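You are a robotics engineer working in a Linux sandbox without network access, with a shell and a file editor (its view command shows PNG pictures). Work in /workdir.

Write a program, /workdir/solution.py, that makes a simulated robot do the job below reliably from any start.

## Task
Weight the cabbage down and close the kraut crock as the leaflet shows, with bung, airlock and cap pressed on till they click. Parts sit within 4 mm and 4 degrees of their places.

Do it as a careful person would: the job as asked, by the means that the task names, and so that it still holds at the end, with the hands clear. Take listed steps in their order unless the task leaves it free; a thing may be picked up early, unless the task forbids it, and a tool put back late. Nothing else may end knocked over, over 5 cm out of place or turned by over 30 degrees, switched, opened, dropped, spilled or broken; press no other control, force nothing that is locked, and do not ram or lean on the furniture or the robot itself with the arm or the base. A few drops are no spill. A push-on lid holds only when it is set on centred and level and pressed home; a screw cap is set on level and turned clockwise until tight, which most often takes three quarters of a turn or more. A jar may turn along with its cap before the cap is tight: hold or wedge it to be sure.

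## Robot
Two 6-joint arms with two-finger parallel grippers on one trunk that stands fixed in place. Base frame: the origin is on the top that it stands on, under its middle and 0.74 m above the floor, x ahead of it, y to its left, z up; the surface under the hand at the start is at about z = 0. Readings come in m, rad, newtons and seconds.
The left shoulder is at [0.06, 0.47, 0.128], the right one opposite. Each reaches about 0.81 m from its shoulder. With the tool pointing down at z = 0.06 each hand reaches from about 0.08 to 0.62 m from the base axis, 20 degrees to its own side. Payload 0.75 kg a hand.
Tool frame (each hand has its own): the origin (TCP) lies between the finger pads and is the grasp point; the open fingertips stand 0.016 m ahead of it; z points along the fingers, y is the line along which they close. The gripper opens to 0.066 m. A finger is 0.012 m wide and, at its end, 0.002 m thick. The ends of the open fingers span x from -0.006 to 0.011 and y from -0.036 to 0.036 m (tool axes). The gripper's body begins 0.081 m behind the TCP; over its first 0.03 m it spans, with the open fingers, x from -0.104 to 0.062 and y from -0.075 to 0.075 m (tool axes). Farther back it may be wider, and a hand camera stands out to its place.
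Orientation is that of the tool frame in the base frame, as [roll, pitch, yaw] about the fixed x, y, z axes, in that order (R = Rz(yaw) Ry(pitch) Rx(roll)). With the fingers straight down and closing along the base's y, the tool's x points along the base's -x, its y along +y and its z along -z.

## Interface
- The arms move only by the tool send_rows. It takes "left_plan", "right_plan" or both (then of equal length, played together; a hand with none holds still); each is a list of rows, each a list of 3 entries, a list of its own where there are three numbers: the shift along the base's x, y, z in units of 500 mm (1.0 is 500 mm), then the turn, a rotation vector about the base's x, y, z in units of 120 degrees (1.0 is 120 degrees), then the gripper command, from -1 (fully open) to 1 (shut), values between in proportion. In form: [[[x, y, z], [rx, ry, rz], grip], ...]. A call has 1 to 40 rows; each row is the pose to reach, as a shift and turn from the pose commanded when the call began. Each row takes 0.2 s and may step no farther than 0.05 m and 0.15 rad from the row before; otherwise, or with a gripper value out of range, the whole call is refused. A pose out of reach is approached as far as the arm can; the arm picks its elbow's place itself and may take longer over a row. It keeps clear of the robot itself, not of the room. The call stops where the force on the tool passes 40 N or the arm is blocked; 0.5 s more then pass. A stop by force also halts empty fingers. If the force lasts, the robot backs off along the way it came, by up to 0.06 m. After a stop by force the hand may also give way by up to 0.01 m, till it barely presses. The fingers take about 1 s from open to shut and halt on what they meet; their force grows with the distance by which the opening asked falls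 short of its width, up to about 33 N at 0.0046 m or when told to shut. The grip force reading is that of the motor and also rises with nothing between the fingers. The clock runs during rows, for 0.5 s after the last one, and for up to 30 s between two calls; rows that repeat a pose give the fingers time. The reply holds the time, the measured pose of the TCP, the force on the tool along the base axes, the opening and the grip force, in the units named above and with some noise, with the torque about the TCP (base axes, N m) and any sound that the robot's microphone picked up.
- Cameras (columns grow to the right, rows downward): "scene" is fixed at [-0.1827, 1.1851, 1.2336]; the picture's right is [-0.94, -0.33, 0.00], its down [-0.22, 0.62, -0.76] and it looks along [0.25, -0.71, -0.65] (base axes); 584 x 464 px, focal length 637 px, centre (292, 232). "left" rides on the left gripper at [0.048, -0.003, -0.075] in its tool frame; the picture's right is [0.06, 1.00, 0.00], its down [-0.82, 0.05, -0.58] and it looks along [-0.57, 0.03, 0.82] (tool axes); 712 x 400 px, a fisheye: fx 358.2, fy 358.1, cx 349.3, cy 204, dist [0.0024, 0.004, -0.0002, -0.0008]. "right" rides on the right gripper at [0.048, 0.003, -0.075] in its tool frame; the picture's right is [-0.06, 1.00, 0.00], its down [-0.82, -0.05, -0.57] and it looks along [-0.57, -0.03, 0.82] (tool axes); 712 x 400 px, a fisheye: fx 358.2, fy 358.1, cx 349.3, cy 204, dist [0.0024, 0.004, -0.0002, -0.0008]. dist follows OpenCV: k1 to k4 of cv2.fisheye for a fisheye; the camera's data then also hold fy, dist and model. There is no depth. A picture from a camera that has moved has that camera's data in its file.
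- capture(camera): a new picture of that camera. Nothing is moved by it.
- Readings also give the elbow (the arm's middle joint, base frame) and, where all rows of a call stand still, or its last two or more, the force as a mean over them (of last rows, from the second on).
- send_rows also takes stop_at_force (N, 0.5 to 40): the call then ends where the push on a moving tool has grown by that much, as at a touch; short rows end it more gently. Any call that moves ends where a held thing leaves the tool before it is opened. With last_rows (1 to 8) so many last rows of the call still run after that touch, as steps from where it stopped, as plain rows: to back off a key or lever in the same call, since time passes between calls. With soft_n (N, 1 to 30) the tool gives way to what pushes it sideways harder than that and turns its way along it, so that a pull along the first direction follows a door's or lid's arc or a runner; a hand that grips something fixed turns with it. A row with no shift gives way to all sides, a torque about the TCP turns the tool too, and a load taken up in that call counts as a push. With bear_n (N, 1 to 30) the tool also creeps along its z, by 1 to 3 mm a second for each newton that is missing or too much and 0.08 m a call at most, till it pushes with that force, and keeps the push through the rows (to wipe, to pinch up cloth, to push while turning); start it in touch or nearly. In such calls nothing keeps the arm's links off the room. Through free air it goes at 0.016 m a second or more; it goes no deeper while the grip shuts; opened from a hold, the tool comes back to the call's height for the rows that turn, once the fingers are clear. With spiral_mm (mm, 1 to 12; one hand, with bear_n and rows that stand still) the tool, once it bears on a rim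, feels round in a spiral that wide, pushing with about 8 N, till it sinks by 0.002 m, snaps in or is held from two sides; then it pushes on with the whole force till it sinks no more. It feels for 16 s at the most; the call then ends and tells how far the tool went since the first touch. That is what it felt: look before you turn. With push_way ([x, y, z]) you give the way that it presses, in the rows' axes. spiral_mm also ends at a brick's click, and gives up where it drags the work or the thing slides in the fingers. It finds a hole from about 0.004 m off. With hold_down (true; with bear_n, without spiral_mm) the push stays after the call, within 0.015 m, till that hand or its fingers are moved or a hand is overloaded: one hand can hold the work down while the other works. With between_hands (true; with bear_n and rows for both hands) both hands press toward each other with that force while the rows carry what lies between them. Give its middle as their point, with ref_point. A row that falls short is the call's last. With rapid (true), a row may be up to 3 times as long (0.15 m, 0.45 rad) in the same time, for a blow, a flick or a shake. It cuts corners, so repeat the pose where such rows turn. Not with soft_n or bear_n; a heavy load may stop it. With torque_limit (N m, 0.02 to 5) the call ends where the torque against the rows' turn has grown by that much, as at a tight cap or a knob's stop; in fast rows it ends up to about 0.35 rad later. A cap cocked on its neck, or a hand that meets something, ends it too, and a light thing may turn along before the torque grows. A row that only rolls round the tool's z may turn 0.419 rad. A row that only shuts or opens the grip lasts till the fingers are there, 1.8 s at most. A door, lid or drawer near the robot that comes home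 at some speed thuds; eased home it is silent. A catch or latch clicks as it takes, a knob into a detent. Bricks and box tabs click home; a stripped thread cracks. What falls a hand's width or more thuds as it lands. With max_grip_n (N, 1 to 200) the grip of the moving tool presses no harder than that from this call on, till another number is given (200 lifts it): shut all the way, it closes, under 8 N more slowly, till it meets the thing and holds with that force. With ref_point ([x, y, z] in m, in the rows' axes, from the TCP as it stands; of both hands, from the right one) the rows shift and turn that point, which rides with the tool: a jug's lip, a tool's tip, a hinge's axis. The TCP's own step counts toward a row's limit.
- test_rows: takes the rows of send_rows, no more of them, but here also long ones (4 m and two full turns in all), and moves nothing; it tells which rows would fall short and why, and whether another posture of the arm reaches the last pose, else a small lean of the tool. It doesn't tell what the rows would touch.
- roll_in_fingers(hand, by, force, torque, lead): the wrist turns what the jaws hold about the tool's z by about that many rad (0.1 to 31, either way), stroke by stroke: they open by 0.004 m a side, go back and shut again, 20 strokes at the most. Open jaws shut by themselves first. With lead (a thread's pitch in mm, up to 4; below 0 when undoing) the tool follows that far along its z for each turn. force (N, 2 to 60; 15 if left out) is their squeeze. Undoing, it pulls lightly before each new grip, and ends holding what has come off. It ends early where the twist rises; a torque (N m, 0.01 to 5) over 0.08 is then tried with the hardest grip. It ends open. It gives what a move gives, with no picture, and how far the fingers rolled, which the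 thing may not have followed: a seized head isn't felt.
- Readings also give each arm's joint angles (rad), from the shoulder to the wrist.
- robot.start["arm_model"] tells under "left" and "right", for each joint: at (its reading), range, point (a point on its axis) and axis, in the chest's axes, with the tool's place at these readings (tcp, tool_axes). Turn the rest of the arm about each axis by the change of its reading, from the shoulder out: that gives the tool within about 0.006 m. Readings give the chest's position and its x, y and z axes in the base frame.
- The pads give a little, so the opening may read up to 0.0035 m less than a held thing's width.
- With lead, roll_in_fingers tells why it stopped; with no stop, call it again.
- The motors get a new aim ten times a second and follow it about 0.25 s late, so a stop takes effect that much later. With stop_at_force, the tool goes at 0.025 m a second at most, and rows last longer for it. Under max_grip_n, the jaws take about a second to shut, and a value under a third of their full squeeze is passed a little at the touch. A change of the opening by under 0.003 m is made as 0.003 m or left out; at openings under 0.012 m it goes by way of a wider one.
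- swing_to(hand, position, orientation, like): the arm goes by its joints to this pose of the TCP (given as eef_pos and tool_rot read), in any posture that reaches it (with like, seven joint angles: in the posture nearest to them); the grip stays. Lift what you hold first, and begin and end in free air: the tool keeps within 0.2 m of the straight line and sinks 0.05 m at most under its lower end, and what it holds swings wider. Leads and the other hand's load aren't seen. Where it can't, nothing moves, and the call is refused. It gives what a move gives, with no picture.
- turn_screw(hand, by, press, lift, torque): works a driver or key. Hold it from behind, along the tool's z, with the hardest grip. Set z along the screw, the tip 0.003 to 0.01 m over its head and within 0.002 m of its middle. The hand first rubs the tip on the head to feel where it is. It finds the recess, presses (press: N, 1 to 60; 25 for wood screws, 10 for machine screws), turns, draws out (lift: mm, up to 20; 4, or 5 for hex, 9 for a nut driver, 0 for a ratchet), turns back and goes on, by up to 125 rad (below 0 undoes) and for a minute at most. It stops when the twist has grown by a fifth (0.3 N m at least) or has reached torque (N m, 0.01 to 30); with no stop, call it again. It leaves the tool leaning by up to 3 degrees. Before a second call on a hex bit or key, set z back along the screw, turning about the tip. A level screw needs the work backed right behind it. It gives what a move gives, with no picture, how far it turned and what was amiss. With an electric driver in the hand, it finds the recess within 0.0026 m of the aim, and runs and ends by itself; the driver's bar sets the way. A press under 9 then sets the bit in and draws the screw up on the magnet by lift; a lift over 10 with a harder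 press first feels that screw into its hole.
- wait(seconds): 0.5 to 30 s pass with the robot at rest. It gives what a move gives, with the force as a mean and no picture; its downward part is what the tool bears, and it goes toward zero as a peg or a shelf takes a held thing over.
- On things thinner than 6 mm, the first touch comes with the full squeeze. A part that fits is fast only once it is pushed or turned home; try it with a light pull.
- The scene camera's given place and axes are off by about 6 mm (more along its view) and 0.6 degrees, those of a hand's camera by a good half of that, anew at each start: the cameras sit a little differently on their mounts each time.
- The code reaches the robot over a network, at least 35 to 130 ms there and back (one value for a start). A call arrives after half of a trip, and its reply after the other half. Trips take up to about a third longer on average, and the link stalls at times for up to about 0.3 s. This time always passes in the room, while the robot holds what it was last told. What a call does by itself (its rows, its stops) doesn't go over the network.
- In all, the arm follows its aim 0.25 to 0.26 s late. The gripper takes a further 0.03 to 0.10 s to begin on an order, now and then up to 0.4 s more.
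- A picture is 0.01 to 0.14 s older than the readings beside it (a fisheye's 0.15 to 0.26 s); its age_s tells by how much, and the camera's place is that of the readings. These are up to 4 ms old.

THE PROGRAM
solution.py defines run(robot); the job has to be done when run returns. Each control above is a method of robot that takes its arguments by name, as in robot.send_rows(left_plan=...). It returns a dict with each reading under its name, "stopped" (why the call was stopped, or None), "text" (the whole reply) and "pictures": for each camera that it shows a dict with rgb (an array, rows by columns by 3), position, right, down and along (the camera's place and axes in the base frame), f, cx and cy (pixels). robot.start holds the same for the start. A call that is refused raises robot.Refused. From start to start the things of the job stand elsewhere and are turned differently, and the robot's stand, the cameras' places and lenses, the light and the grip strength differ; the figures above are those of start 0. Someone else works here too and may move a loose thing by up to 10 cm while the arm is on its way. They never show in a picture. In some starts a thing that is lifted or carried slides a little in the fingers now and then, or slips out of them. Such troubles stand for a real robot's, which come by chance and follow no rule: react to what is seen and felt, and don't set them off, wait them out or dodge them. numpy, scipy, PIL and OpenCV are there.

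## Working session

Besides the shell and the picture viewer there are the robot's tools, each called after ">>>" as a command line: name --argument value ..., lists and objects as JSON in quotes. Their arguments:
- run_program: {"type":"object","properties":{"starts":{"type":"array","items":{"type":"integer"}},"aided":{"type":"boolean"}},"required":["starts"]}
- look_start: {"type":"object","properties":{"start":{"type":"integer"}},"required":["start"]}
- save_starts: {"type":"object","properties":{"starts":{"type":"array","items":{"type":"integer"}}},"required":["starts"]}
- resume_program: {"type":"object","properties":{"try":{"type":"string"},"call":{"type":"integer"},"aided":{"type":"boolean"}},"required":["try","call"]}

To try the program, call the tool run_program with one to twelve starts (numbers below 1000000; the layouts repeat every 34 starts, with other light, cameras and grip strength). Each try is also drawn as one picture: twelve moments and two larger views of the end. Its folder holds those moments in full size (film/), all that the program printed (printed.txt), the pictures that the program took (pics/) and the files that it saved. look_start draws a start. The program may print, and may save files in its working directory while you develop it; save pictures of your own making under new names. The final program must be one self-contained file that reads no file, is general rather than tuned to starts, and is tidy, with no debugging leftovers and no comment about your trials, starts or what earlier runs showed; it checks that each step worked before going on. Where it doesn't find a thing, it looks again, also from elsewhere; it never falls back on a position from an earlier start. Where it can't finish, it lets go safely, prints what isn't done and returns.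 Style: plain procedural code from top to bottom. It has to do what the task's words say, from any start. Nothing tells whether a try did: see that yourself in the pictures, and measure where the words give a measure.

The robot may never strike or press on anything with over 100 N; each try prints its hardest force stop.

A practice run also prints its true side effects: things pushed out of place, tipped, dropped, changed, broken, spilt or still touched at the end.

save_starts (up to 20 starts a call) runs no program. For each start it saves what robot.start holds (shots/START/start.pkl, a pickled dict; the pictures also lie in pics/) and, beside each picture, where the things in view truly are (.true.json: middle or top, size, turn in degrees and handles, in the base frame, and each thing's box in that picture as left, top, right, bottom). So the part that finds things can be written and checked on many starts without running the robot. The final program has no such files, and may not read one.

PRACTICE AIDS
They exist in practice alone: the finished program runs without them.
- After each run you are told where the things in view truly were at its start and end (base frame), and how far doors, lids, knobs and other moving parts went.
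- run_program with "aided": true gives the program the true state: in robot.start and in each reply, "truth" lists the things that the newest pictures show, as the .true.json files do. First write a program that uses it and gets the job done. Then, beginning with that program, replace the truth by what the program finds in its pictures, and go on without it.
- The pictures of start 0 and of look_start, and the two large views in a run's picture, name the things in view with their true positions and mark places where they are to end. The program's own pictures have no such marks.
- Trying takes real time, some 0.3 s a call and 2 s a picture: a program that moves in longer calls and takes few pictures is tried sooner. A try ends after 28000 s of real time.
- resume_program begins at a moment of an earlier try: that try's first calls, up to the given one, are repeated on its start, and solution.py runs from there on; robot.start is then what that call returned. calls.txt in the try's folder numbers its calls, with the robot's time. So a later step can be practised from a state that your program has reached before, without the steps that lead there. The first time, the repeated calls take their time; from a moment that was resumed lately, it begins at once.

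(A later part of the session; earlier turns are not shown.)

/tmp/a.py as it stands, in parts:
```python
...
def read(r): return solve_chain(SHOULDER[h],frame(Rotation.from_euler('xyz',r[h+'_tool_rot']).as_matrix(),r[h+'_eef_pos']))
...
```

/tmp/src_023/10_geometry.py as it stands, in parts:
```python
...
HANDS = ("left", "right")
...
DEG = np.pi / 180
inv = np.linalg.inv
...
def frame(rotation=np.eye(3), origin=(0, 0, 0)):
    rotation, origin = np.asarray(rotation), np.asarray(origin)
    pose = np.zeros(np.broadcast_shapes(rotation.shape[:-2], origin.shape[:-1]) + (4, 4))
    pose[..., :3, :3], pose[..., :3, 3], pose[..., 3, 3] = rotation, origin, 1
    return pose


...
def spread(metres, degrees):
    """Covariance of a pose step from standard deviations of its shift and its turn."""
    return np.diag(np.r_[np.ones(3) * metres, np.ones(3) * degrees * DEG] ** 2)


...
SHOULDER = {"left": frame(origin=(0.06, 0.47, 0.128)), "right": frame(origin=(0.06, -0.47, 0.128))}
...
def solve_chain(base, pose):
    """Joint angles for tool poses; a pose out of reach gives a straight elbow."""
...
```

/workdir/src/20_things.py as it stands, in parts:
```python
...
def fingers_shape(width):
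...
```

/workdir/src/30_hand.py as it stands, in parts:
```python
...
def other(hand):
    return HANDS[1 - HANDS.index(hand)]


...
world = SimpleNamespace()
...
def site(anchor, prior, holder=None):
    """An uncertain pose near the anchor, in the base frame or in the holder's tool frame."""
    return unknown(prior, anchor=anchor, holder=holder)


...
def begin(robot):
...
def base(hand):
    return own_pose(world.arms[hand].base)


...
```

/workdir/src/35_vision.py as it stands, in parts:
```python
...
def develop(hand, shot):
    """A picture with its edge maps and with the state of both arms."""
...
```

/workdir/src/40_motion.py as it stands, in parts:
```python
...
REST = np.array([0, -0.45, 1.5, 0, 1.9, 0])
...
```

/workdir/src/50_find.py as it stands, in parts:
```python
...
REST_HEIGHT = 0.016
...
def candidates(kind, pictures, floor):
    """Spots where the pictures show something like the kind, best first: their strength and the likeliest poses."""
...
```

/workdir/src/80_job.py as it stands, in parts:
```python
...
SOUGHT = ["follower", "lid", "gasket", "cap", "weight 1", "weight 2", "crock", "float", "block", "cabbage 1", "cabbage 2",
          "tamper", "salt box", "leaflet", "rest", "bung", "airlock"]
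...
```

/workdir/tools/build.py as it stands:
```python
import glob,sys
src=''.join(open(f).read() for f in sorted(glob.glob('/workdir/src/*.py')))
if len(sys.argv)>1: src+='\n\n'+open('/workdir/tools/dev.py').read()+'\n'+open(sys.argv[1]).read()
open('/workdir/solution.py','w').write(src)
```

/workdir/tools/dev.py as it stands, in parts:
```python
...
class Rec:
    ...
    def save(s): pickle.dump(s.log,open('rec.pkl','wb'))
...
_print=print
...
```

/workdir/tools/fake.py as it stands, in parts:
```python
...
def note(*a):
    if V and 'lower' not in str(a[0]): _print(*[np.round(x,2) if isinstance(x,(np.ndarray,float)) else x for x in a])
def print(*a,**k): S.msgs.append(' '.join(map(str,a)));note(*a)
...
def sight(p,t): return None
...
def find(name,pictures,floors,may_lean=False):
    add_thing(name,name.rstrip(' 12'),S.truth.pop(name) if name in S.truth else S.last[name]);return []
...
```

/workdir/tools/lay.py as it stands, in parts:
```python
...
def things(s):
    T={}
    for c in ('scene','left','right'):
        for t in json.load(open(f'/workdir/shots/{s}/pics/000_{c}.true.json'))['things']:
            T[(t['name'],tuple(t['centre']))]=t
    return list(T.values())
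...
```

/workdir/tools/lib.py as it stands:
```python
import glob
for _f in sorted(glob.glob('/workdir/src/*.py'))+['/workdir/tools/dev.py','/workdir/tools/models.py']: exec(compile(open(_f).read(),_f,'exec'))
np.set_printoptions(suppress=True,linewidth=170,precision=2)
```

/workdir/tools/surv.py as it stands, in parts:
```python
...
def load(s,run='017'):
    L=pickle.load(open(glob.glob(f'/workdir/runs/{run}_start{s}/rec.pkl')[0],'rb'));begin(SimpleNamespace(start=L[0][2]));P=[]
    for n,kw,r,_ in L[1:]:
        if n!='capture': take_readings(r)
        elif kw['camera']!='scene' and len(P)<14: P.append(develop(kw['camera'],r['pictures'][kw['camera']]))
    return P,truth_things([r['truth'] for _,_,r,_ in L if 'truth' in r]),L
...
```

```bash
cd /workdir; cat > exp/short.py <<'E'
_run=run
_accept2=accept
def accept(s):
    g=_accept2(s)
    import traceback
    if s is not None and traceback.extract_stack()[-2].name!='<listcomp>' or s is not None and traceback.extract_stack()[-3].name!='rehearse':
        note('      ',s.hand,[t.name for t in world.things.values() if t.site is s.site],f'q{s.quality:.2f} s{s.surprise:.0f} v{s.share:.2f}',g)
    return g
class End(BaseException): pass
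_miss=miss;N=[0]
def miss(t):
    N[0]+=1
    if N[0]>2: raise End
    _miss(t)
def run(robot):
    robot=Rec(robot)
    try: _run(robot)
    except End: pass
    finally: robot.save()
E
python tools/build.py exp/short.py
```

```text
(no output)
```

>>> run_program --starts '[337]' --aided true

```text
start 337: the program ran to its end; ended at 1077 s after 451 calls; force stops 0; side effects: none; picture: runs/030_start337/film.png
truly, at the start (base frame, m): kraut crock middle [0.269, -0.116, 0.066], turned -1.0 degrees; wooden follower middle [0.196, 0.053, 0.022], turned -4.0 degrees; half weight middle [0.225, 0.286, 0.017], turned -148.0 degrees; half weight middle [0.417, 0.259, 0.017], turned -23.0 degrees; rubber gasket middle [0.392, 0.075, 0.018], turned -108.0 degrees; crock lid middle [0.243, -0.351, 0.019], turned -67.0 degrees; red float middle [0.409, -0.149, 0.017], turned -92.0 degrees; rubber bung middle [0.395, -0.485, 0.014], turned -63.0 degrees; airlock middle [0.41, -0.085, 0.018], turned 144.0 degrees; airlock cap middle [0.382, -0.377, 0.007], turned -151.0 degrees; kraut tamper middle [0.48, -0.62, 0.127], turned -90.0 degrees; ring rest middle [0.392, 0.075, 0.008], turned -108.0 degrees; pickling salt box middle [0.3, -0.65, 0.055], turned -98.0 degrees; drying block middle [0.405, -0.265, 0.015], turned -90.0 degrees; leaflet middle [0.629, -0.067, 0.133], turned -88.0 degrees; cabbage middle [0.3, 0.465, 0.068], turned -70.0 degrees
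truly, at the end (base frame, m): kraut crock middle [0.269, -0.116, 0.066], turned -1.0 degrees; rubber gasket middle [0.269, -0.116, 0.124], turned -109.0 degrees; crock lid middle [0.268, -0.116, 0.138], turned 115.0 degrees; red float middle [0.266, -0.116, 0.207], turned -110.0 degrees; rubber bung middle [0.268, -0.116, 0.156], turned -108.0 degrees; airlock middle [0.268, -0.116, 0.189], turned -66.0 degrees; airlock cap middle [0.268, -0.116, 0.227], turned -91.0 degrees; cabbage middle [0.3, 0.465, 0.068], turned -70.0 degrees; pickling salt box middle [0.3, -0.65, 0.055], turned -98.0 degrees; cabbage middle [0.5, 0.445, 0.068], turned 50.0 degrees; kraut tamper middle [0.48, -0.62, 0.127], turned -90.0 degrees; drying block middle [0.405, -0.265, 0.015], turned -90.0 degrees
Placing the airlock: the airlock is not where it was.
```

```bash
cd /workdir; cp old/clean_029.py solution.py; grep -n "crock\|fingers\|\[\] q" runs/030_start337/log.txt | head -50 | cut -c1-220; cat runs/029_start337/pics/051_left.json; cat tools/mont.py
```

```text
1:[3 6s]        left [] q0.81 s14 v1.00 True
2:[6 9s]        right [] q0.91 s7 v1.00 True
201:[37 73s]        right ['crock'] q0.63 s3 v0.40 True
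202:[37 73s]        right ['crock'] q0.64 s3 v0.40 True
203:[37 73s]        left ['crock'] q0.67 s1 v0.53 True
204:[37 73s]        left ['crock'] q0.62 s1 v0.55 True
205:[37 73s]        left ['crock'] q0.55 s0 v0.44 True
206:[37 73s]        right ['crock'] q0.56 s0 v0.42 True
207:[37 73s]   find crock [(2.41, [0.64, 0.67, 0.62, 0.55, 0.56], [265.0, -116.0, -0.0], 0)]
208:[37 73s]        right ['crock'] q0.64 s2 v0.41 True
209:[37 73s]        left ['crock'] q0.67 s1 v0.52 True
210:[37 73s]        left ['crock'] q0.62 s1 v0.55 True
211:[37 73s]        left ['crock'] q0.53 s0 v0.45 True
212:[37 73s]        right ['crock'] q0.56 s1 v0.42 True
213:[37 73s]        right ['crock'] q0.48 s4 v0.33 True
515:[41 124s]        left ['crock'] q0.61 s1 v1.00 True
518:[44 137s]        left ['crock'] q0.56 s1 v0.96 True
519:[46 142s]        left ['crock'] q0.62 s0 v1.00 True
521:[49 154s]        left ['crock'] q0.53 s0 v0.97 True
523:[54 173s]        right ['crock'] q0.62 s1 v0.87 True
524:[56 177s]        right ['crock'] q0.58 s2 v0.98 True
526:[60 193s]        right ['crock'] q0.54 s4 v0.82 True
528:[62 199s]        right ['crock'] q0.60 s0 v1.00 True
531:[66 213s]        left ['crock'] q0.58 s0 v0.95 True
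541:[80 264s]        left ['crock'] q0.66 s0 v0.75 True
542:[80 264s]        right ['crock'] q0.57 s2 v0.15 True
570:[102 294s]        left ['crock'] q0.62 s0 v0.76 True
572:[103 295s]        right ['crock'] q0.42 s1 v0.38 True
579:[107 316s]        right ['crock'] q0.52 s0 v0.74 True
590:[123 366s]        right ['crock'] q0.64 s0 v0.65 True
591:[123 366s]        left ['crock'] q0.67 s1 v0.21 True
615:[140 392s]        right ['crock'] q0.62 s0 v0.73 True
623:[146 416s]        right ['crock'] q0.61 s0 v0.74 True
635:[163 450s]        right ['crock'] q0.57 s1 v0.51 True
636:[163 450s]        left ['crock'] q0.52 s0 v0.21 True
657:[176 471s]        right ['crock'] q0.53 s1 v0.61 True
663:[181 487s]        left ['crock'] q0.68 s2 v0.71 True
667:[185 503s]        left ['crock'] q0.69 s1 v0.87 True
672:[190 528s]        right ['crock'] q0.55 s0 v0.78 True
680:[206 583s]        right ['crock'] q0.54 s0 v0.61 True
681:[206 583s]        left ['crock'] q0.42 s2 v0.17 True
693:[215 598s]        right ['crock'] q0.58 s0 v0.61 True
697:[216 600s]        left ['crock'] q0.62 s10 v0.33 True
703:[220 619s]        left ['crock'] q0.73 s0 v0.68 True
716:[235 654s]        left ['crock'] q0.70 s0 v0.55 True
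732:[246 680s]        left ['crock'] q0.73 s1 v0.60 True
735:[247 681s]        right ['crock'] q0.68 s7 v0.19 True
741:[249 689s]        left ['crock'] q0.73 s0 v0.61 True
755:[262 717s]        left ['crock'] q0.72 s1 v0.60 True
756:[262 717s]        right ['crock'] q0.76 s0 v0.20 True
{"position": [0.2176, 0.4673, 0.4404], "right": [-0.062, 0.9979, -0.0132], "down": [0.6925, 0.0524, 0.7196], "along": [0.7188, 0.0354, -0.6943], "f": 358.2, "cx": 349.3, "cy": 204.0, "fy": 358.1, "dist": [0.0024, 0.004, -0.0002, -0.0008], "model": "fisheye", "age_s": 0.199}import sys,cv2,numpy as np,argparse
a=argparse.ArgumentParser();a.add_argument('f',nargs='+');a.add_argument('-o',default='view/m.jpg');a.add_argument('-c',type=int,default=2);a.add_argument('-s',type=float,default=1);a.add_argument('-r',action='store_true');a.add_argument('-k',default=None)
a=a.parse_args()
ims=[]
for f in a.f:
    im=cv2.imread(f)
    if a.k:
        x0,y0,x1,y1=map(int,a.k.split(','));im=im[y0:y1,x0:x1]
    if a.r: im=im[::-1,::-1]
    im=cv2.resize(im,None,fx=a.s,fy=a.s,interpolation=cv2.INTER_CUBIC if a.s>1 else cv2.INTER_AREA)
    cv2.putText(im,f.split('/')[-1][:-4],(4,14),0,.5,(255,255,0),1); ims.append(im)
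H=max(i.shape[0] for i in ims);W=max(i.shape[1] for i in ims)
ims=[cv2.copyMakeBorder(i,0,H-i.shape[0],0,W-i.shape[1],0) for i in ims]
while len(ims)%a.c: ims.append(ims[0]*0)
cv2.imwrite(a.o,np.vstack([np.hstack(ims[i:i+a.c]) for i in range(0,len(ims),a.c)]),[1,93])
```

```bash
cd /workdir/runs/029_start337/pics; python /workdir/tools/mont.py -c 3 -s 0.6 -o /workdir/view/m.jpg 051_left.png 053_left.png 056_left.png 058_left.png 061_right.png 063_right.png 066_right.png 068_right.png 071_left.png 073_left.png 076_left.png 078_left.png; sed -n 36,135p ../calls.txt | awk '{printf "%s:%s:%s ", $1,$2,substr($4,1,3)}'; ls *.png | sed -n 20,60p | tr '\n' ' '
```

```text
36:71.7:sen 37:71.8:cap 38:105.4:sen 39:105.5:cap 40:108.9:sen 41:109.0:cap 42:113.8:sen 43:113.9:cap 44:118.6:sen 45:118.7:cap 46:122.0:sen 47:122.1:cap 48:125.8:sen 49:126.0:cap 50:130.5:sen 51:130.6:cap 52:136.2:sen 53:136.3:cap 54:148.9:sen 55:149.0:cap 56:153.6:sen 57:153.7:cap 58:158.2:sen 59:158.3:cap 60:161.7:sen 61:161.8:cap 62:165.7:sen 63:165.8:cap 64:170.0:sen 65:170.1:cap 66:176.8:sen 67:176.8:cap 68:184.1:sen 69:184.2:cap 70:196.0:sen 71:199.8:sen 72:201.2:sen 73:208.1:sen 74:210.5:sen 75:210.6:cap 76:214.7:sen 77:214.8:cap 78:223.9:sen 79:229.5:sen 80:234.1:sen 81:234.2:cap 82:237.8:sen 83:237.9:cap 84:262.1:sen 85:270.2:sen 86:274.6:sen 87:274.8:cap 88:279.2:sen 89:279.3:cap 90:288.1:sen 91:293.9:sen 92:298.3:sen 93:298.4:cap 94:302.5:sen 95:302.6:cap 96:312.1:sen 97:318.3:sen 98:321.7:sen 99:321.8:cap 100:329.5:sen 101:334.1:sen 102:335.5:sen 103:336.9:sen 104:345.1:sen 105:350.3:sen 106:350.4:cap 107:355.7:sen 108:355.8:cap 109:364.3:sen 110:370.3:sen 111:373.7:sen 112:373.8:cap 113:377.1:sen 114:377.2:cap 115:408.0:swi 116:409.4:sen 117:415.4:sen 118:416.2:swi 119:417.6:sen 120:425.8:sen 121:431.8:sen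 122:431.9:cap 123:440.9:sen 124:448.7:sen 125:448.8:cap 126:456.7:sen 127:460.7:sen 128:460.8:cap 129:468.6:sen 130:473.1:sen 131:473.1:cap 132:481.1:sen 133:481.2:cap 134:486.6:sen 135:488.0:sen 045_right.png 048_right.png 051_left.png 053_left.png 056_left.png 058_left.png 061_right.png 063_right.png 066_right.png 068_right.png 071_left.png 073_left.png 076_left.png 078_left.png 080_right.png 083_right.png 085_right.png 088_right.png 096_right.png 098_right.png 103_right.png 106_right.png 111_left.png 114_left.png 119_left.png 121_left.png 126_left.png 135_right.png 137_right.png 142_right.png 144_right.png 154_left.png 157_left.png 161_left.png 164_left.png 167_left.png 173_right.png 176_right.png 179_right.png 181_right.png 190_left.png 
```

View /workdir/view/m.jpg

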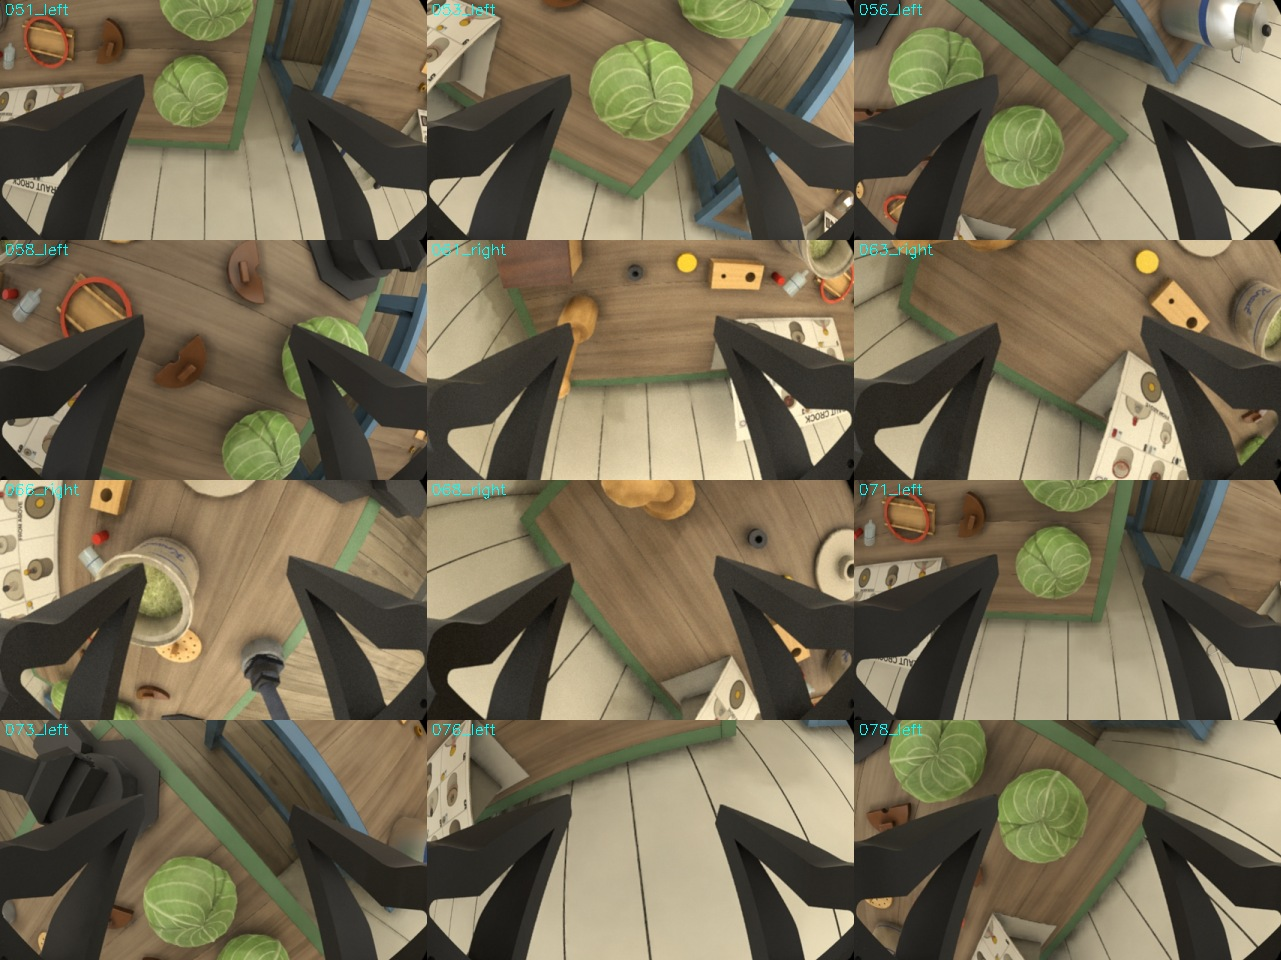

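```bash
cd /workdir; export OMP_NUM_THREADS=1 OPENBLAS_NUM_THREADS=1; cat > tools/frompics.py <<'E'
"""rebuild shots + readings from a run's pics folder"""
exec(open('/workdir/tools/lib.py').read())
import json
START=pickle.load(open('/workdir/shots/0/start.pkl','rb'))
def cam_pose(j): 
    R=np.array([j['right'],j['down'],j['along']]).T;u,_,v=np.linalg.svd(R);return frame(u@v,j['position'])
def eef(r,h): return frame(Rotation.from_euler('xyz',r[h+'_tool_rot']).as_matrix(),r[h+'_eef_pos'])
def given_mount(rec):
    out={h:[] for h in HANDS};last=rec[0][2]
    for n,kw,r,_ in rec[1:]:
        if n=='capture': out[kw['camera']].append(inv(eef(last,kw['camera']))@cam_pose(r['pictures'][kw['camera']]))
        else: last=r
    return {h:frame(Rotation.from_matrix(np.array(v)[:,:3,:3]).mean().as_matrix(),np.array(v)[:,:3,3].mean(0)) for h,v in out.items()}
def shots(run):
    for f in sorted(glob.glob(f'/workdir/runs/{run}/pics/*.png'))[3:]:
        j=json.load(open(f[:-3]+'json'));j['rgb']=cv2.imread(f)[...,::-1].copy();yield f.split('/')[-1][:3],f[:-4].split('_')[-1],j
def take(h,j,M):
    world.arms[h].read=solve_chain(SHOULDER[h],cam_pose(j)@inv(M[h]));world.arms[other(h)].read=REST.copy();return develop(h,j)
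def note(*a): _print(*[np.round(x,1) if isinstance(x,np.ndarray) else x for x in a],flush=True)
def state():
    for h,a in world.arms.items(): _print('     ',h,'off',(a.offsets.value/DEG).round(1),'base',(a.base.value*1e3).round(),'mount',(a.mount.value*1e3).round(1))
E
cat > /tmp/t2.py <<'E'
exec(open('/workdir/tools/frompics.py').read())
M=given_mount(pickle.load(open('/workdir/runs/030_start337/rec.pkl','rb')))
pickle.dump(M,open('/tmp/M337.pkl','wb'))
L=list(shots('029_start337'))
begin(SimpleNamespace(start=START))
for n,h,j in L[:2]:
    p=take(h,j,M);f=SimpleNamespace(kind='fingers',shape=fingers_shape(.066),site=site(np.eye(4),spread(.0001,.05),h));s=sight(p,f);_print(n,h,s.quality,accept(s))
P=[take(h,j,M) for n,h,j in L[2:18]]
for name in SOUGHT:
    find(name,P,[REST_HEIGHT if name=='gasket' else 0]);state()
E
python /tmp/t2.py 2>&1 | cut -c1-200; grep "  find" runs/030_start337/log.txt | head -17 | cut -c1-200; python - <<'E'
import pickle,numpy as np
r=pickle.load(open('/workdir/runs/030_start337/rec.pkl','rb'))
print({h:np.degrees(v[1]).round(1) for h,v in r[-1][3].items()})
E
```

```text
004 left 0.814121970010755 True
007 right 0.9047673326548045 True
  find follower [(2.76, [0.75, 0.72, 0.72, 0.69, 0.2], [190.0, 50.0, -0.0], 0)]
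      left off [-0.   0.2  0.2  1.   1.4 -0.4] base [-0. -1. -0.  3. -4. -0.] mount [-4.3 -3.5  7.6  2.3 -2.3 -4.9]
      right off [ 0.1  0.1  0.2 -2.3  0.8 -0.2] base [-1.  0. -1. -5. -2.  2.] mount [-2.2 -4.   3.4 -2.  -4.4 -6.9]
  find lid [(3.42, [0.74, 0.73, 0.71, 0.69, 0.51], [237.0, -353.0, -0.0], 0)]
      left off [-0.2  0.3  0.2  1.   1.3 -0.3] base [ 0. -2.  0.  3. -3. -3.] mount [-4.3 -3.5  7.6  2.2 -2.2 -4.9]
      right off [ 0.5  0.1 -0.1 -2.7  1.3  0.3] base [-1.  1.  0. -1. -5.  9.] mount [-2.2 -4.1  3.4 -2.9 -4.9 -7.2]
  find gasket [(3.53, [0.73, 0.68, 0.67, 0.69, 0.68], [387.0, 75.0, 16.0], 0)]
      left off [-0.2  0.4  0.   1.1  1.4 -0.3] base [ 0. -1.  1.  2. -4. -4.] mount [-4.3 -3.5  7.5  2.3 -1.8 -4.9]
      right off [ 0.5  0.1 -0.1 -2.7  1.3  0.3] base [-1.  1.  0. -0. -6.  9.] mount [-2.2 -4.1  3.4 -2.9 -4.9 -7.2]
  find cap [(4.01, [0.88, 0.69, 0.76, 0.74, 0.71], [378.0, -379.0, 0.0], 0)]
      left off [-0.2  0.4  0.   1.1  1.4 -0.3] base [ 0. -1.  1.  2. -3. -3.] mount [-4.3 -3.5  7.5  2.3 -1.8 -4.9]
      right off [ 0.3  0.1  0.  -2.6  1.1  0. ] base [-1.  0.  1. -5. -5.  6.] mount [-2.2 -4.2  3.4 -4.3 -5.  -7.8]
  find weight 1 [(2.81, [0.61, 0.58, 0.68, 0.59, 0.61], [400.0, 232.0, -0.0], 0), (2.59, [0.61, 0.63, 0.41, 0.72, 0.66], [204.0, 312.0, -0.0], 0)]
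      left off [-0.2  0.3  0.1  1.1  1.4 -0.3] base [ 0. -1.  2.  4. -3. -3.] mount [-4.3 -3.4  7.5  2.3 -1.5 -4.9]
      right off [ 0.3  0.1  0.  -2.6  1.1  0. ] base [-1.  1.  1. -5. -5.  6.] mount [-2.2 -4.2  3.4 -4.3 -5.  -7.8]
  find weight 2 [(2.59, [0.61, 0.62, 0.41, 0.72, 0.66], [204.0, 312.0, 0.0], 0), (0.19, [0.2, 0.2, 0.2, 0.2, 0.2], [387.0, 53.0, 0.0], 0)]
      left off [-0.2  0.4 -0.   1.1  1.4 -0.3] base [ 0. -1.  2.  3. -4. -3.] mount [-4.3 -3.4  7.5  2.3 -1.5 -4.8]
      right off [ 0.3  0.1  0.  -2.6  1.1  0. ] base [-0.  1.  1. -5. -5.  6.] mount [-2.2 -4.2  3.4 -4.3 -5.1 -7.8]
  find crock [(2.11, [0.6, 0.47, 0.6, 0.55, 0.45], [264.0, -117.0, 0.0], 0)]
      left off [-0.2  0.4  0.1  1.1  1.3 -0.2] base [ 0. -2.  2.  4. -4. -3.] mount [-4.3 -3.4  7.5  2.3 -1.8 -4.8]
      right off [ 0.3  0.5 -0.1 -2.5  1.1  0. ] base [-1.  1.  1. -5. -9.  5.] mount [-2.2 -4.2  3.4 -4.5 -4.7 -7.9]
  find float [(3.83, [0.8, 0.81, 0.81, 0.82, 0.89], [404.0, -151.0, 0.0], 0), (0.59, [0.43, 0.2, 0.2, 0.2, 0.2], [394.0, -239.0, 10.0], 90)]
      left off [-0.2  0.4  0.1  1.1  1.3 -0.2] base [ 0. -1.  2.  4. -4. -3.] mount [-4.3 -3.4  7.5  2.4 -1.8 -4.8]
      right off [ 0.4  0.4 -0.  -2.6  1.1  0.1] base [-1.  1.  1. -5. -7.  6.] mount [-2.2 -4.2  3.4 -4.5 -5.1 -7.9]
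  find block [(3.66, [0.81, 0.68, 0.68, 0.7, 0.74], [401.0, -266.0, -0.0], 0)]
      left off [-0.2  0.4  0.1  1.1  1.3 -0.2] base [ 0. -1.  2.  4. -4. -3.] mount [-4.3 -3.4  7.5  2.4 -1.8 -4.8]
      right off [ 0.4  0.4 -0.  -2.6  1.1  0.1] base [-1.  1.  1. -5. -7.  6.] mount [-2.2 -4.2  3.4 -4.5 -5.1 -7.9]
  find cabbage 1 [(1.43, [0.2, 0.47, 0.42, 0.43, 0.44], [295.0, 461.0, -0.0], 0), (0.94, [0.36, 0.36, 0.33, 0.43, 0.2], [488.0, 447.0, -0.0], 0)]
      left off [-0.2  0.4  0.1  1.1  1.3 -0.2] base [ 0. -1.  2.  4. -4. -3.] mount [-4.3 -3.4  7.5  2.4 -1.8 -4.8]
      right off [ 0.4  0.4 -0.  -2.6  1.1  0.1] base [-1.  1.  1. -5. -7.  6.] mount [-2.2 -4.2  3.4 -4.5 -5.1 -7.9]
  find cabbage 2 [(0.63, [0.36, 0.2, 0.2, 0.4, 0.2], [488.0, 448.0, 0.0], 0)]
      left off [-0.2  0.4  0.1  1.1  1.3 -0.2] base [ 0. -1.  2.  4. -4. -3.] mount [-4.3 -3.4  7.5  2.4 -1.8 -4.8]
      right off [ 0.4  0.4 -0.  -2.6  1.1  0.1] base [-1.  1.  1. -5. -7.  6.] mount [-2.2 -4.2  3.4 -4.5 -5.1 -7.9]
  find tamper [(2.93, [0.64, 0.79, 0.65, 0.68, 0.69], [476.0, -623.0, 1.0], 1), (0.64, [0.2, 0.44, 0.2, 0.2], [180.0, 68.0, 0.0], 0)]
      left off [-0.2  0.4  0.1  1.1  1.3 -0.2] base [ 0. -1.  2.  4. -4. -3.] mount [-4.3 -3.4  7.5  2.4 -1.8 -4.8]
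      right off [ 0.4  0.4 -0.  -2.6  1.1  0.1] base [-1.  1.  1. -5. -7.  6.] mount [-2.2 -4.2  3.4 -4.5 -5.1 -7.9]
  find salt box [(2.4, [0.56, 0.63, 0.65, 0.53, 0.64], [296.0, -654.0, -0.0], 0)]
      left off [-0.2  0.4  0.1  1.1  1.3 -0.2] base [ 0. -1.  2.  4. -4. -3.] mount [-4.3 -3.4  7.5  2.4 -1.8 -4.8]
      right off [ 0.4  0.4 -0.  -2.6  1.1  0.1] base [-1.  1.  1. -5. -7.  6.] mount [-2.2 -4.2  3.4 -4.5 -5.1 -7.9]
  find leaflet [(2.38, [0.93, 0.94], [625.0, -69.0, 0.0], 0), (1.59, [0.2, 0.56, 0.2, 0.68], [629.0, -174.0, -0.0], 1)]
      left off [-0.2  0.4  0.1  1.1  1.3 -0.2] base [ 0. -1.  2.  4. -4. -3.] mount [-4.3 -3.4  7.5  2.4 -1.8 -4.8]
      right off [ 0.4  0.4 -0.  -2.6  1.1  0.1] base [-1.  1.  1. -5. -7.  6.] mount [-2.2 -4.2  3.4 -4.5 -5.1 -7.9]
  find rest [(2.27, [0.53, 0.56, 0.53, 0.55, 0.56], [389.0, 74.0, 1.0], 1)]
      left off [-0.2  0.4  0.1  1.1  1.3 -0.2] base [ 0. -1.  2.  4. -4. -3.] mount [-4.3 -3.4  7.5  2.4 -1.8 -4.8]
      right off [ 0.4  0.4 -0.  -2.6  1.1  0.1] base [-1.  1.  1. -5. -7.  6.] mount [-2.2 -4.2  3.4 -4.5 -5.1 -7.9]
  find bung [(2.88, [0.53, 0.54, 0.55, 0.69, 0.68], [391.0, -487.0, -0.0], 0)]
      left off [-0.2  0.4  0.1  1.1  1.3 -0.2] base [ 0. -2.  2.  3. -4. -3.] mount [-4.3 -3.4  7.5  2.3 -1.8 -4.8]
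      right off [ 0.3  0.4 -0.  -2.6  1.1  0.1] base [-1.  1.  1. -6. -7.  6.] mount [-2.2 -4.2  3.5 -5.  -5.8 -8.1]
  find airlock [(2.27, [0.52, 0.54, 0.46, 0.47, 0.53], [372.0, -63.0, 17.0], 90), (1.15, [0.2, 0.35, 0.2, 0.45, 0.2], [457.0, -124.0, 17.0], 90)]
      left off [-0.2  0.5  0.1  1.1  1.3 -0.2] base [ 0. -1.  2.  2. -5. -3.] mount [-4.3 -3.4  7.5  2.3 -1.7 -4.8]
      right off [ 0.3  0.3 -0.1 -2.6  1.2  0. ] base [-1.  1.  1. -6. -7.  6.] mount [-2.2 -4.2  3.5 -4.9 -5.5 -8.1]
[37 62s]   find follower [(2.85, [0.74, 0.73, 0.74, 0.72, 0.2], [189.0, 49.0, 0.0], 0)]
[37 63s]   find lid [(2.95, [0.75, 0.76, 0.68, 0.72], [237.0, -348.0, -0.0], 0)]
[37 64s]   find gasket [(3.47, [0.69, 0.67, 0.66, 0.69, 0.68], [386.0, 75.0, 16.0], 0)]
[37 65s]   find cap [(4.07, [0.77, 0.83, 0.69, 0.72, 0.82], [379.0, -381.0, 0.0], 0)]
[37 68s]   find weight 1 [(2.79, [0.63, 0.57, 0.69, 0.61, 0.56], [398.0, 232.0, -0.0], 0), (2.47, [0.61, 0.64, 0.39, 0.65, 0.65], [203.0, 311.0, -0.0], 0)]
[37 72s]   find weight 2 [(2.48, [0.61, 0.64, 0.4, 0.65, 0.64], [202.0, 310.0, 0.0], 0), (0.19, [0.2, 0.2, 0.2, 0.2, 0.2], [402.0, 91.0, 0.0], 0)]
[37 73s]   find crock [(2.41, [0.64, 0.67, 0.62, 0.55, 0.56], [265.0, -116.0, -0.0], 0)]
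[37 76s]   find float [(3.8, [0.78, 0.75, 0.8, 0.83, 0.85], [404.0, -151.0, -0.0], 0), (0.76, [0.34, 0.35, 0.2, 0.2, 0.2], [409.0, -233.0, 10.0], 90)]
[37 78s]   find block [(3.51, [0.73, 0.64, 0.64, 0.75, 0.68], [401.0, -266.0, -0.0], 0)]
[37 79s]   find cabbage 1 [(1.43, [0.33, 0.43, 0.41, 0.43, 0.36], [297.0, 461.0, -0.0], 0), (0.91, [0.34, 0.34, 0.36, 0.2, 0.37], [487.0, 446.0, -0.0], 0)]
[37 81s]   find cabbage 2 [(0.92, [0.34, 0.34, 0.36, 0.2, 0.37], [487.0, 446.0, -0.0], 0), (0.03, [0.2, 0.2, 0.2, 0.2, 0.2], [232.0, -366.0, 0.0], 0)]
[37 83s]   find tamper [(2.56, [0.63, 0.64, 0.62, 0.41, 0.71], [475.0, -623.0, 0.0], 1), (0.65, [0.2, 0.46, 0.2, 0.2], [178.0, 65.0, -0.0], 1)]
[37 85s]   find salt box [(2.54, [0.58, 0.62, 0.71, 0.62, 0.53], [295.0, -654.0, -0.0], 0)]
[37 89s]   find leaflet [(3.94, [0.63, 0.93, 0.92, 0.89, 0.91], [624.0, -67.0, -0.0], 1), (1.13, [0.2, 0.2, 0.5], [622.0, 48.0, -0.0], 0)]
[37 91s]   find rest [(2.23, [0.43, 0.58, 0.59, 0.53, 0.56], [388.0, 74.0, 1.0], 1)]
[37 93s]   find bung [(2.9, [0.57, 0.54, 0.62, 0.66, 0.61], [391.0, -487.0, -0.0], 0)]
[37 95s]   find airlock [(2.22, [0.47, 0.52, 0.46, 0.48, 0.55], [370.0, -62.0, 17.0], 90)]
{'left': array([-0.1,  0.2,  0.1,  1. ,  1.3, -0.2]), 'right': array([ 0.4,  0.3,  0.1, -2.8,  1.1,  0.2])}
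```

```bash
cd /workdir/runs/029_start337/pics; python /workdir/tools/mont.py -c 4 -s 0.45 -o /workdir/view/m.jpg 096_right.png 098_right.png 103_right.png 106_right.png 111_left.png 114_left.png 119_left.png 121_left.png 126_left.png 135_right.png 137_right.png 142_right.png 144_right.png 154_left.png 157_left.png 161_left.png 164_left.png 167_left.png 173_right.png 176_right.png
```

```text
(no output)
```

View /workdir/view/m.jpg

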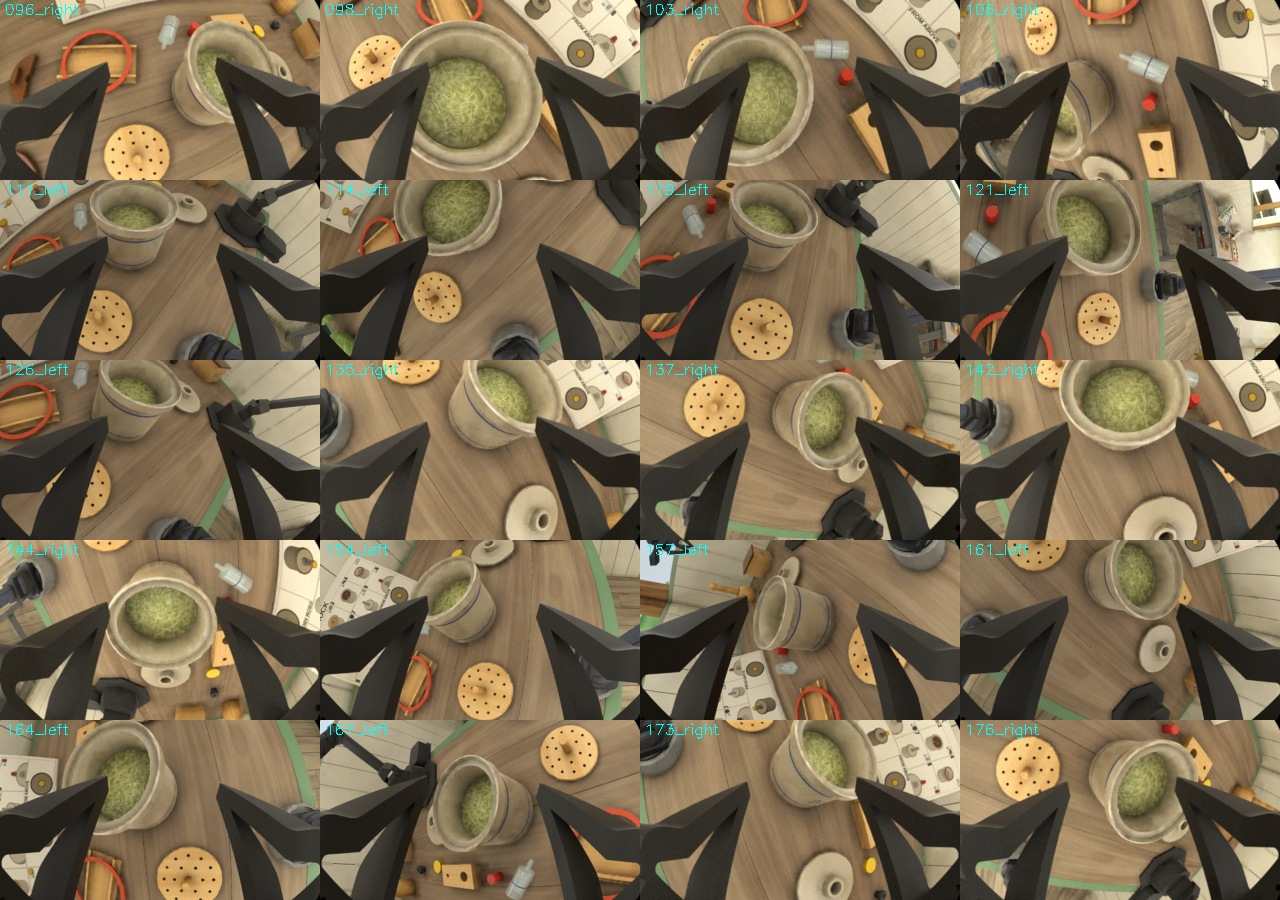

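```bash
cd /workdir; export OMP_NUM_THREADS=1 OPENBLAS_NUM_THREADS=1; cat > /tmp/t3.py <<'E'
exec(open('/workdir/tools/frompics.py').read())
import sys
M=pickle.load(open('/tmp/M337.pkl','rb'))
L=list(shots('029_start337'))
LOG=[]
def note(*a): LOG.append(a)
for seed in range(int(sys.argv[1]),int(sys.argv[2])):
    DICE=np.random.default_rng(seed);LOG.clear()
    begin(SimpleNamespace(start=START))
    for n,h,j in L[:2]:
        p=take(h,j,M);f=SimpleNamespace(kind='fingers',shape=fingers_shape(.066),site=site(np.eye(4),spread(.0001,.05),h));accept(sight(p,f))
    P=[take(h,j,M) for n,h,j in L[2:18]]
    for name in SOUGHT[:11]: find(name,P,[REST_HEIGHT if name=='gasket' else 0])
    _print(seed,[(a[1],a[2][0][0],a[2][0][2][:2]) for a in LOG if a[1] in('lid','crock','cabbage 1','cabbage 2')],flush=True)
    if seed==int(sys.argv[1]):
        del world.things['crock']
        for st,ps in candidates('crock',P,0): _print(round(st,2),(ps[0,:3,3]*1e3).round())
E
python /tmp/t3.py 0 8 > /tmp/o1 2>&1 & python /tmp/t3.py 8 16 > /tmp/o2 2>&1; wait; cat /tmp/o1 /tmp/o2 | cut -c1-220
```

```text
0 [('lid', 3.42, [237.0, -353.0]), ('crock', 2.11, [264.0, -117.0]), ('cabbage 1', 1.43, [295.0, 461.0]), ('cabbage 2', 0.63, [488.0, 448.0])]
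0.85 [ 264. -118.    0.]
0.28 [468. 438.   0.]
0.26 [ 224. -386.    0.]
0.26 [ 216. -330.    0.]
0.24 [ 292. -638.    0.]
1 [('lid', 3.4, [237.0, -353.0]), ('crock', 2.14, [264.0, -116.0]), ('cabbage 1', 1.4, [295.0, 462.0]), ('cabbage 2', 0.64, [497.0, 437.0])]
2 [('lid', 3.42, [238.0, -353.0]), ('crock', 2.11, [264.0, -117.0]), ('cabbage 1', 1.43, [296.0, 461.0]), ('cabbage 2', 0.81, [488.0, 448.0])]
3 [('lid', 3.42, [238.0, -353.0]), ('crock', 2.14, [265.0, -116.0]), ('cabbage 1', 1.44, [296.0, 461.0]), ('cabbage 2', 0.8, [488.0, 448.0])]
4 [('lid', 2.76, [218.0, -343.0]), ('crock', 0.83, [248.0, -110.0]), ('cabbage 1', 1.46, [303.0, 464.0]), ('cabbage 2', 0.53, [505.0, 431.0])]
5 [('lid', 3.39, [237.0, -353.0]), ('crock', 2.12, [264.0, -117.0]), ('cabbage 1', 1.43, [295.0, 462.0]), ('cabbage 2', 0.63, [497.0, 436.0])]
6 [('lid', 3.38, [236.0, -353.0]), ('crock', 2.13, [264.0, -116.0]), ('cabbage 1', 1.41, [295.0, 462.0]), ('cabbage 2', 0.64, [497.0, 437.0])]
7 [('lid', 3.42, [238.0, -353.0]), ('crock', 2.12, [265.0, -117.0]), ('cabbage 1', 1.4, [296.0, 461.0]), ('cabbage 2', 0.97, [488.0, 448.0])]
8 [('lid', 3.4, [237.0, -352.0]), ('crock', 2.15, [264.0, -116.0]), ('cabbage 1', 1.4, [295.0, 462.0]), ('cabbage 2', 0.64, [497.0, 437.0])]
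0.84 [ 264. -118.    0.]
0.26 [ 216. -330.    0.]
0.26 [ 224. -386.    0.]
0.25 [460. 442.   0.]
0.25 [ 292. -638.    0.]
9 [('lid', 3.4, [238.0, -353.0]), ('crock', 2.11, [265.0, -116.0]), ('cabbage 1', 1.54, [297.0, 462.0]), ('cabbage 2', 0.97, [489.0, 449.0])]
10 [('lid', 3.4, [237.0, -353.0]), ('crock', 2.12, [264.0, -116.0]), ('cabbage 1', 1.41, [295.0, 462.0]), ('cabbage 2', 0.96, [488.0, 448.0])]
11 [('lid', 3.39, [237.0, -353.0]), ('crock', 2.11, [264.0, -117.0]), ('cabbage 1', 1.41, [295.0, 462.0]), ('cabbage 2', 0.97, [488.0, 449.0])]
12 [('lid', 3.39, [237.0, -353.0]), ('crock', 2.13, [264.0, -116.0]), ('cabbage 1', 1.41, [295.0, 462.0]), ('cabbage 2', 0.64, [498.0, 437.0])]
13 [('lid', 3.41, [237.0, -353.0]), ('crock', 2.13, [264.0, -116.0]), ('cabbage 1', 1.4, [295.0, 461.0]), ('cabbage 2', 0.96, [488.0, 447.0])]
14 [('lid', 3.35, [237.0, -352.0]), ('crock', 2.12, [264.0, -116.0]), ('cabbage 1', 1.42, [295.0, 462.0]), ('cabbage 2', 0.97, [488.0, 448.0])]
15 [('lid', 3.4, [237.0, -353.0]), ('crock', 2.1, [264.0, -116.0]), ('cabbage 1', 1.42, [295.0, 462.0]), ('cabbage 2', 0.97, [488.0, 448.0])]
```

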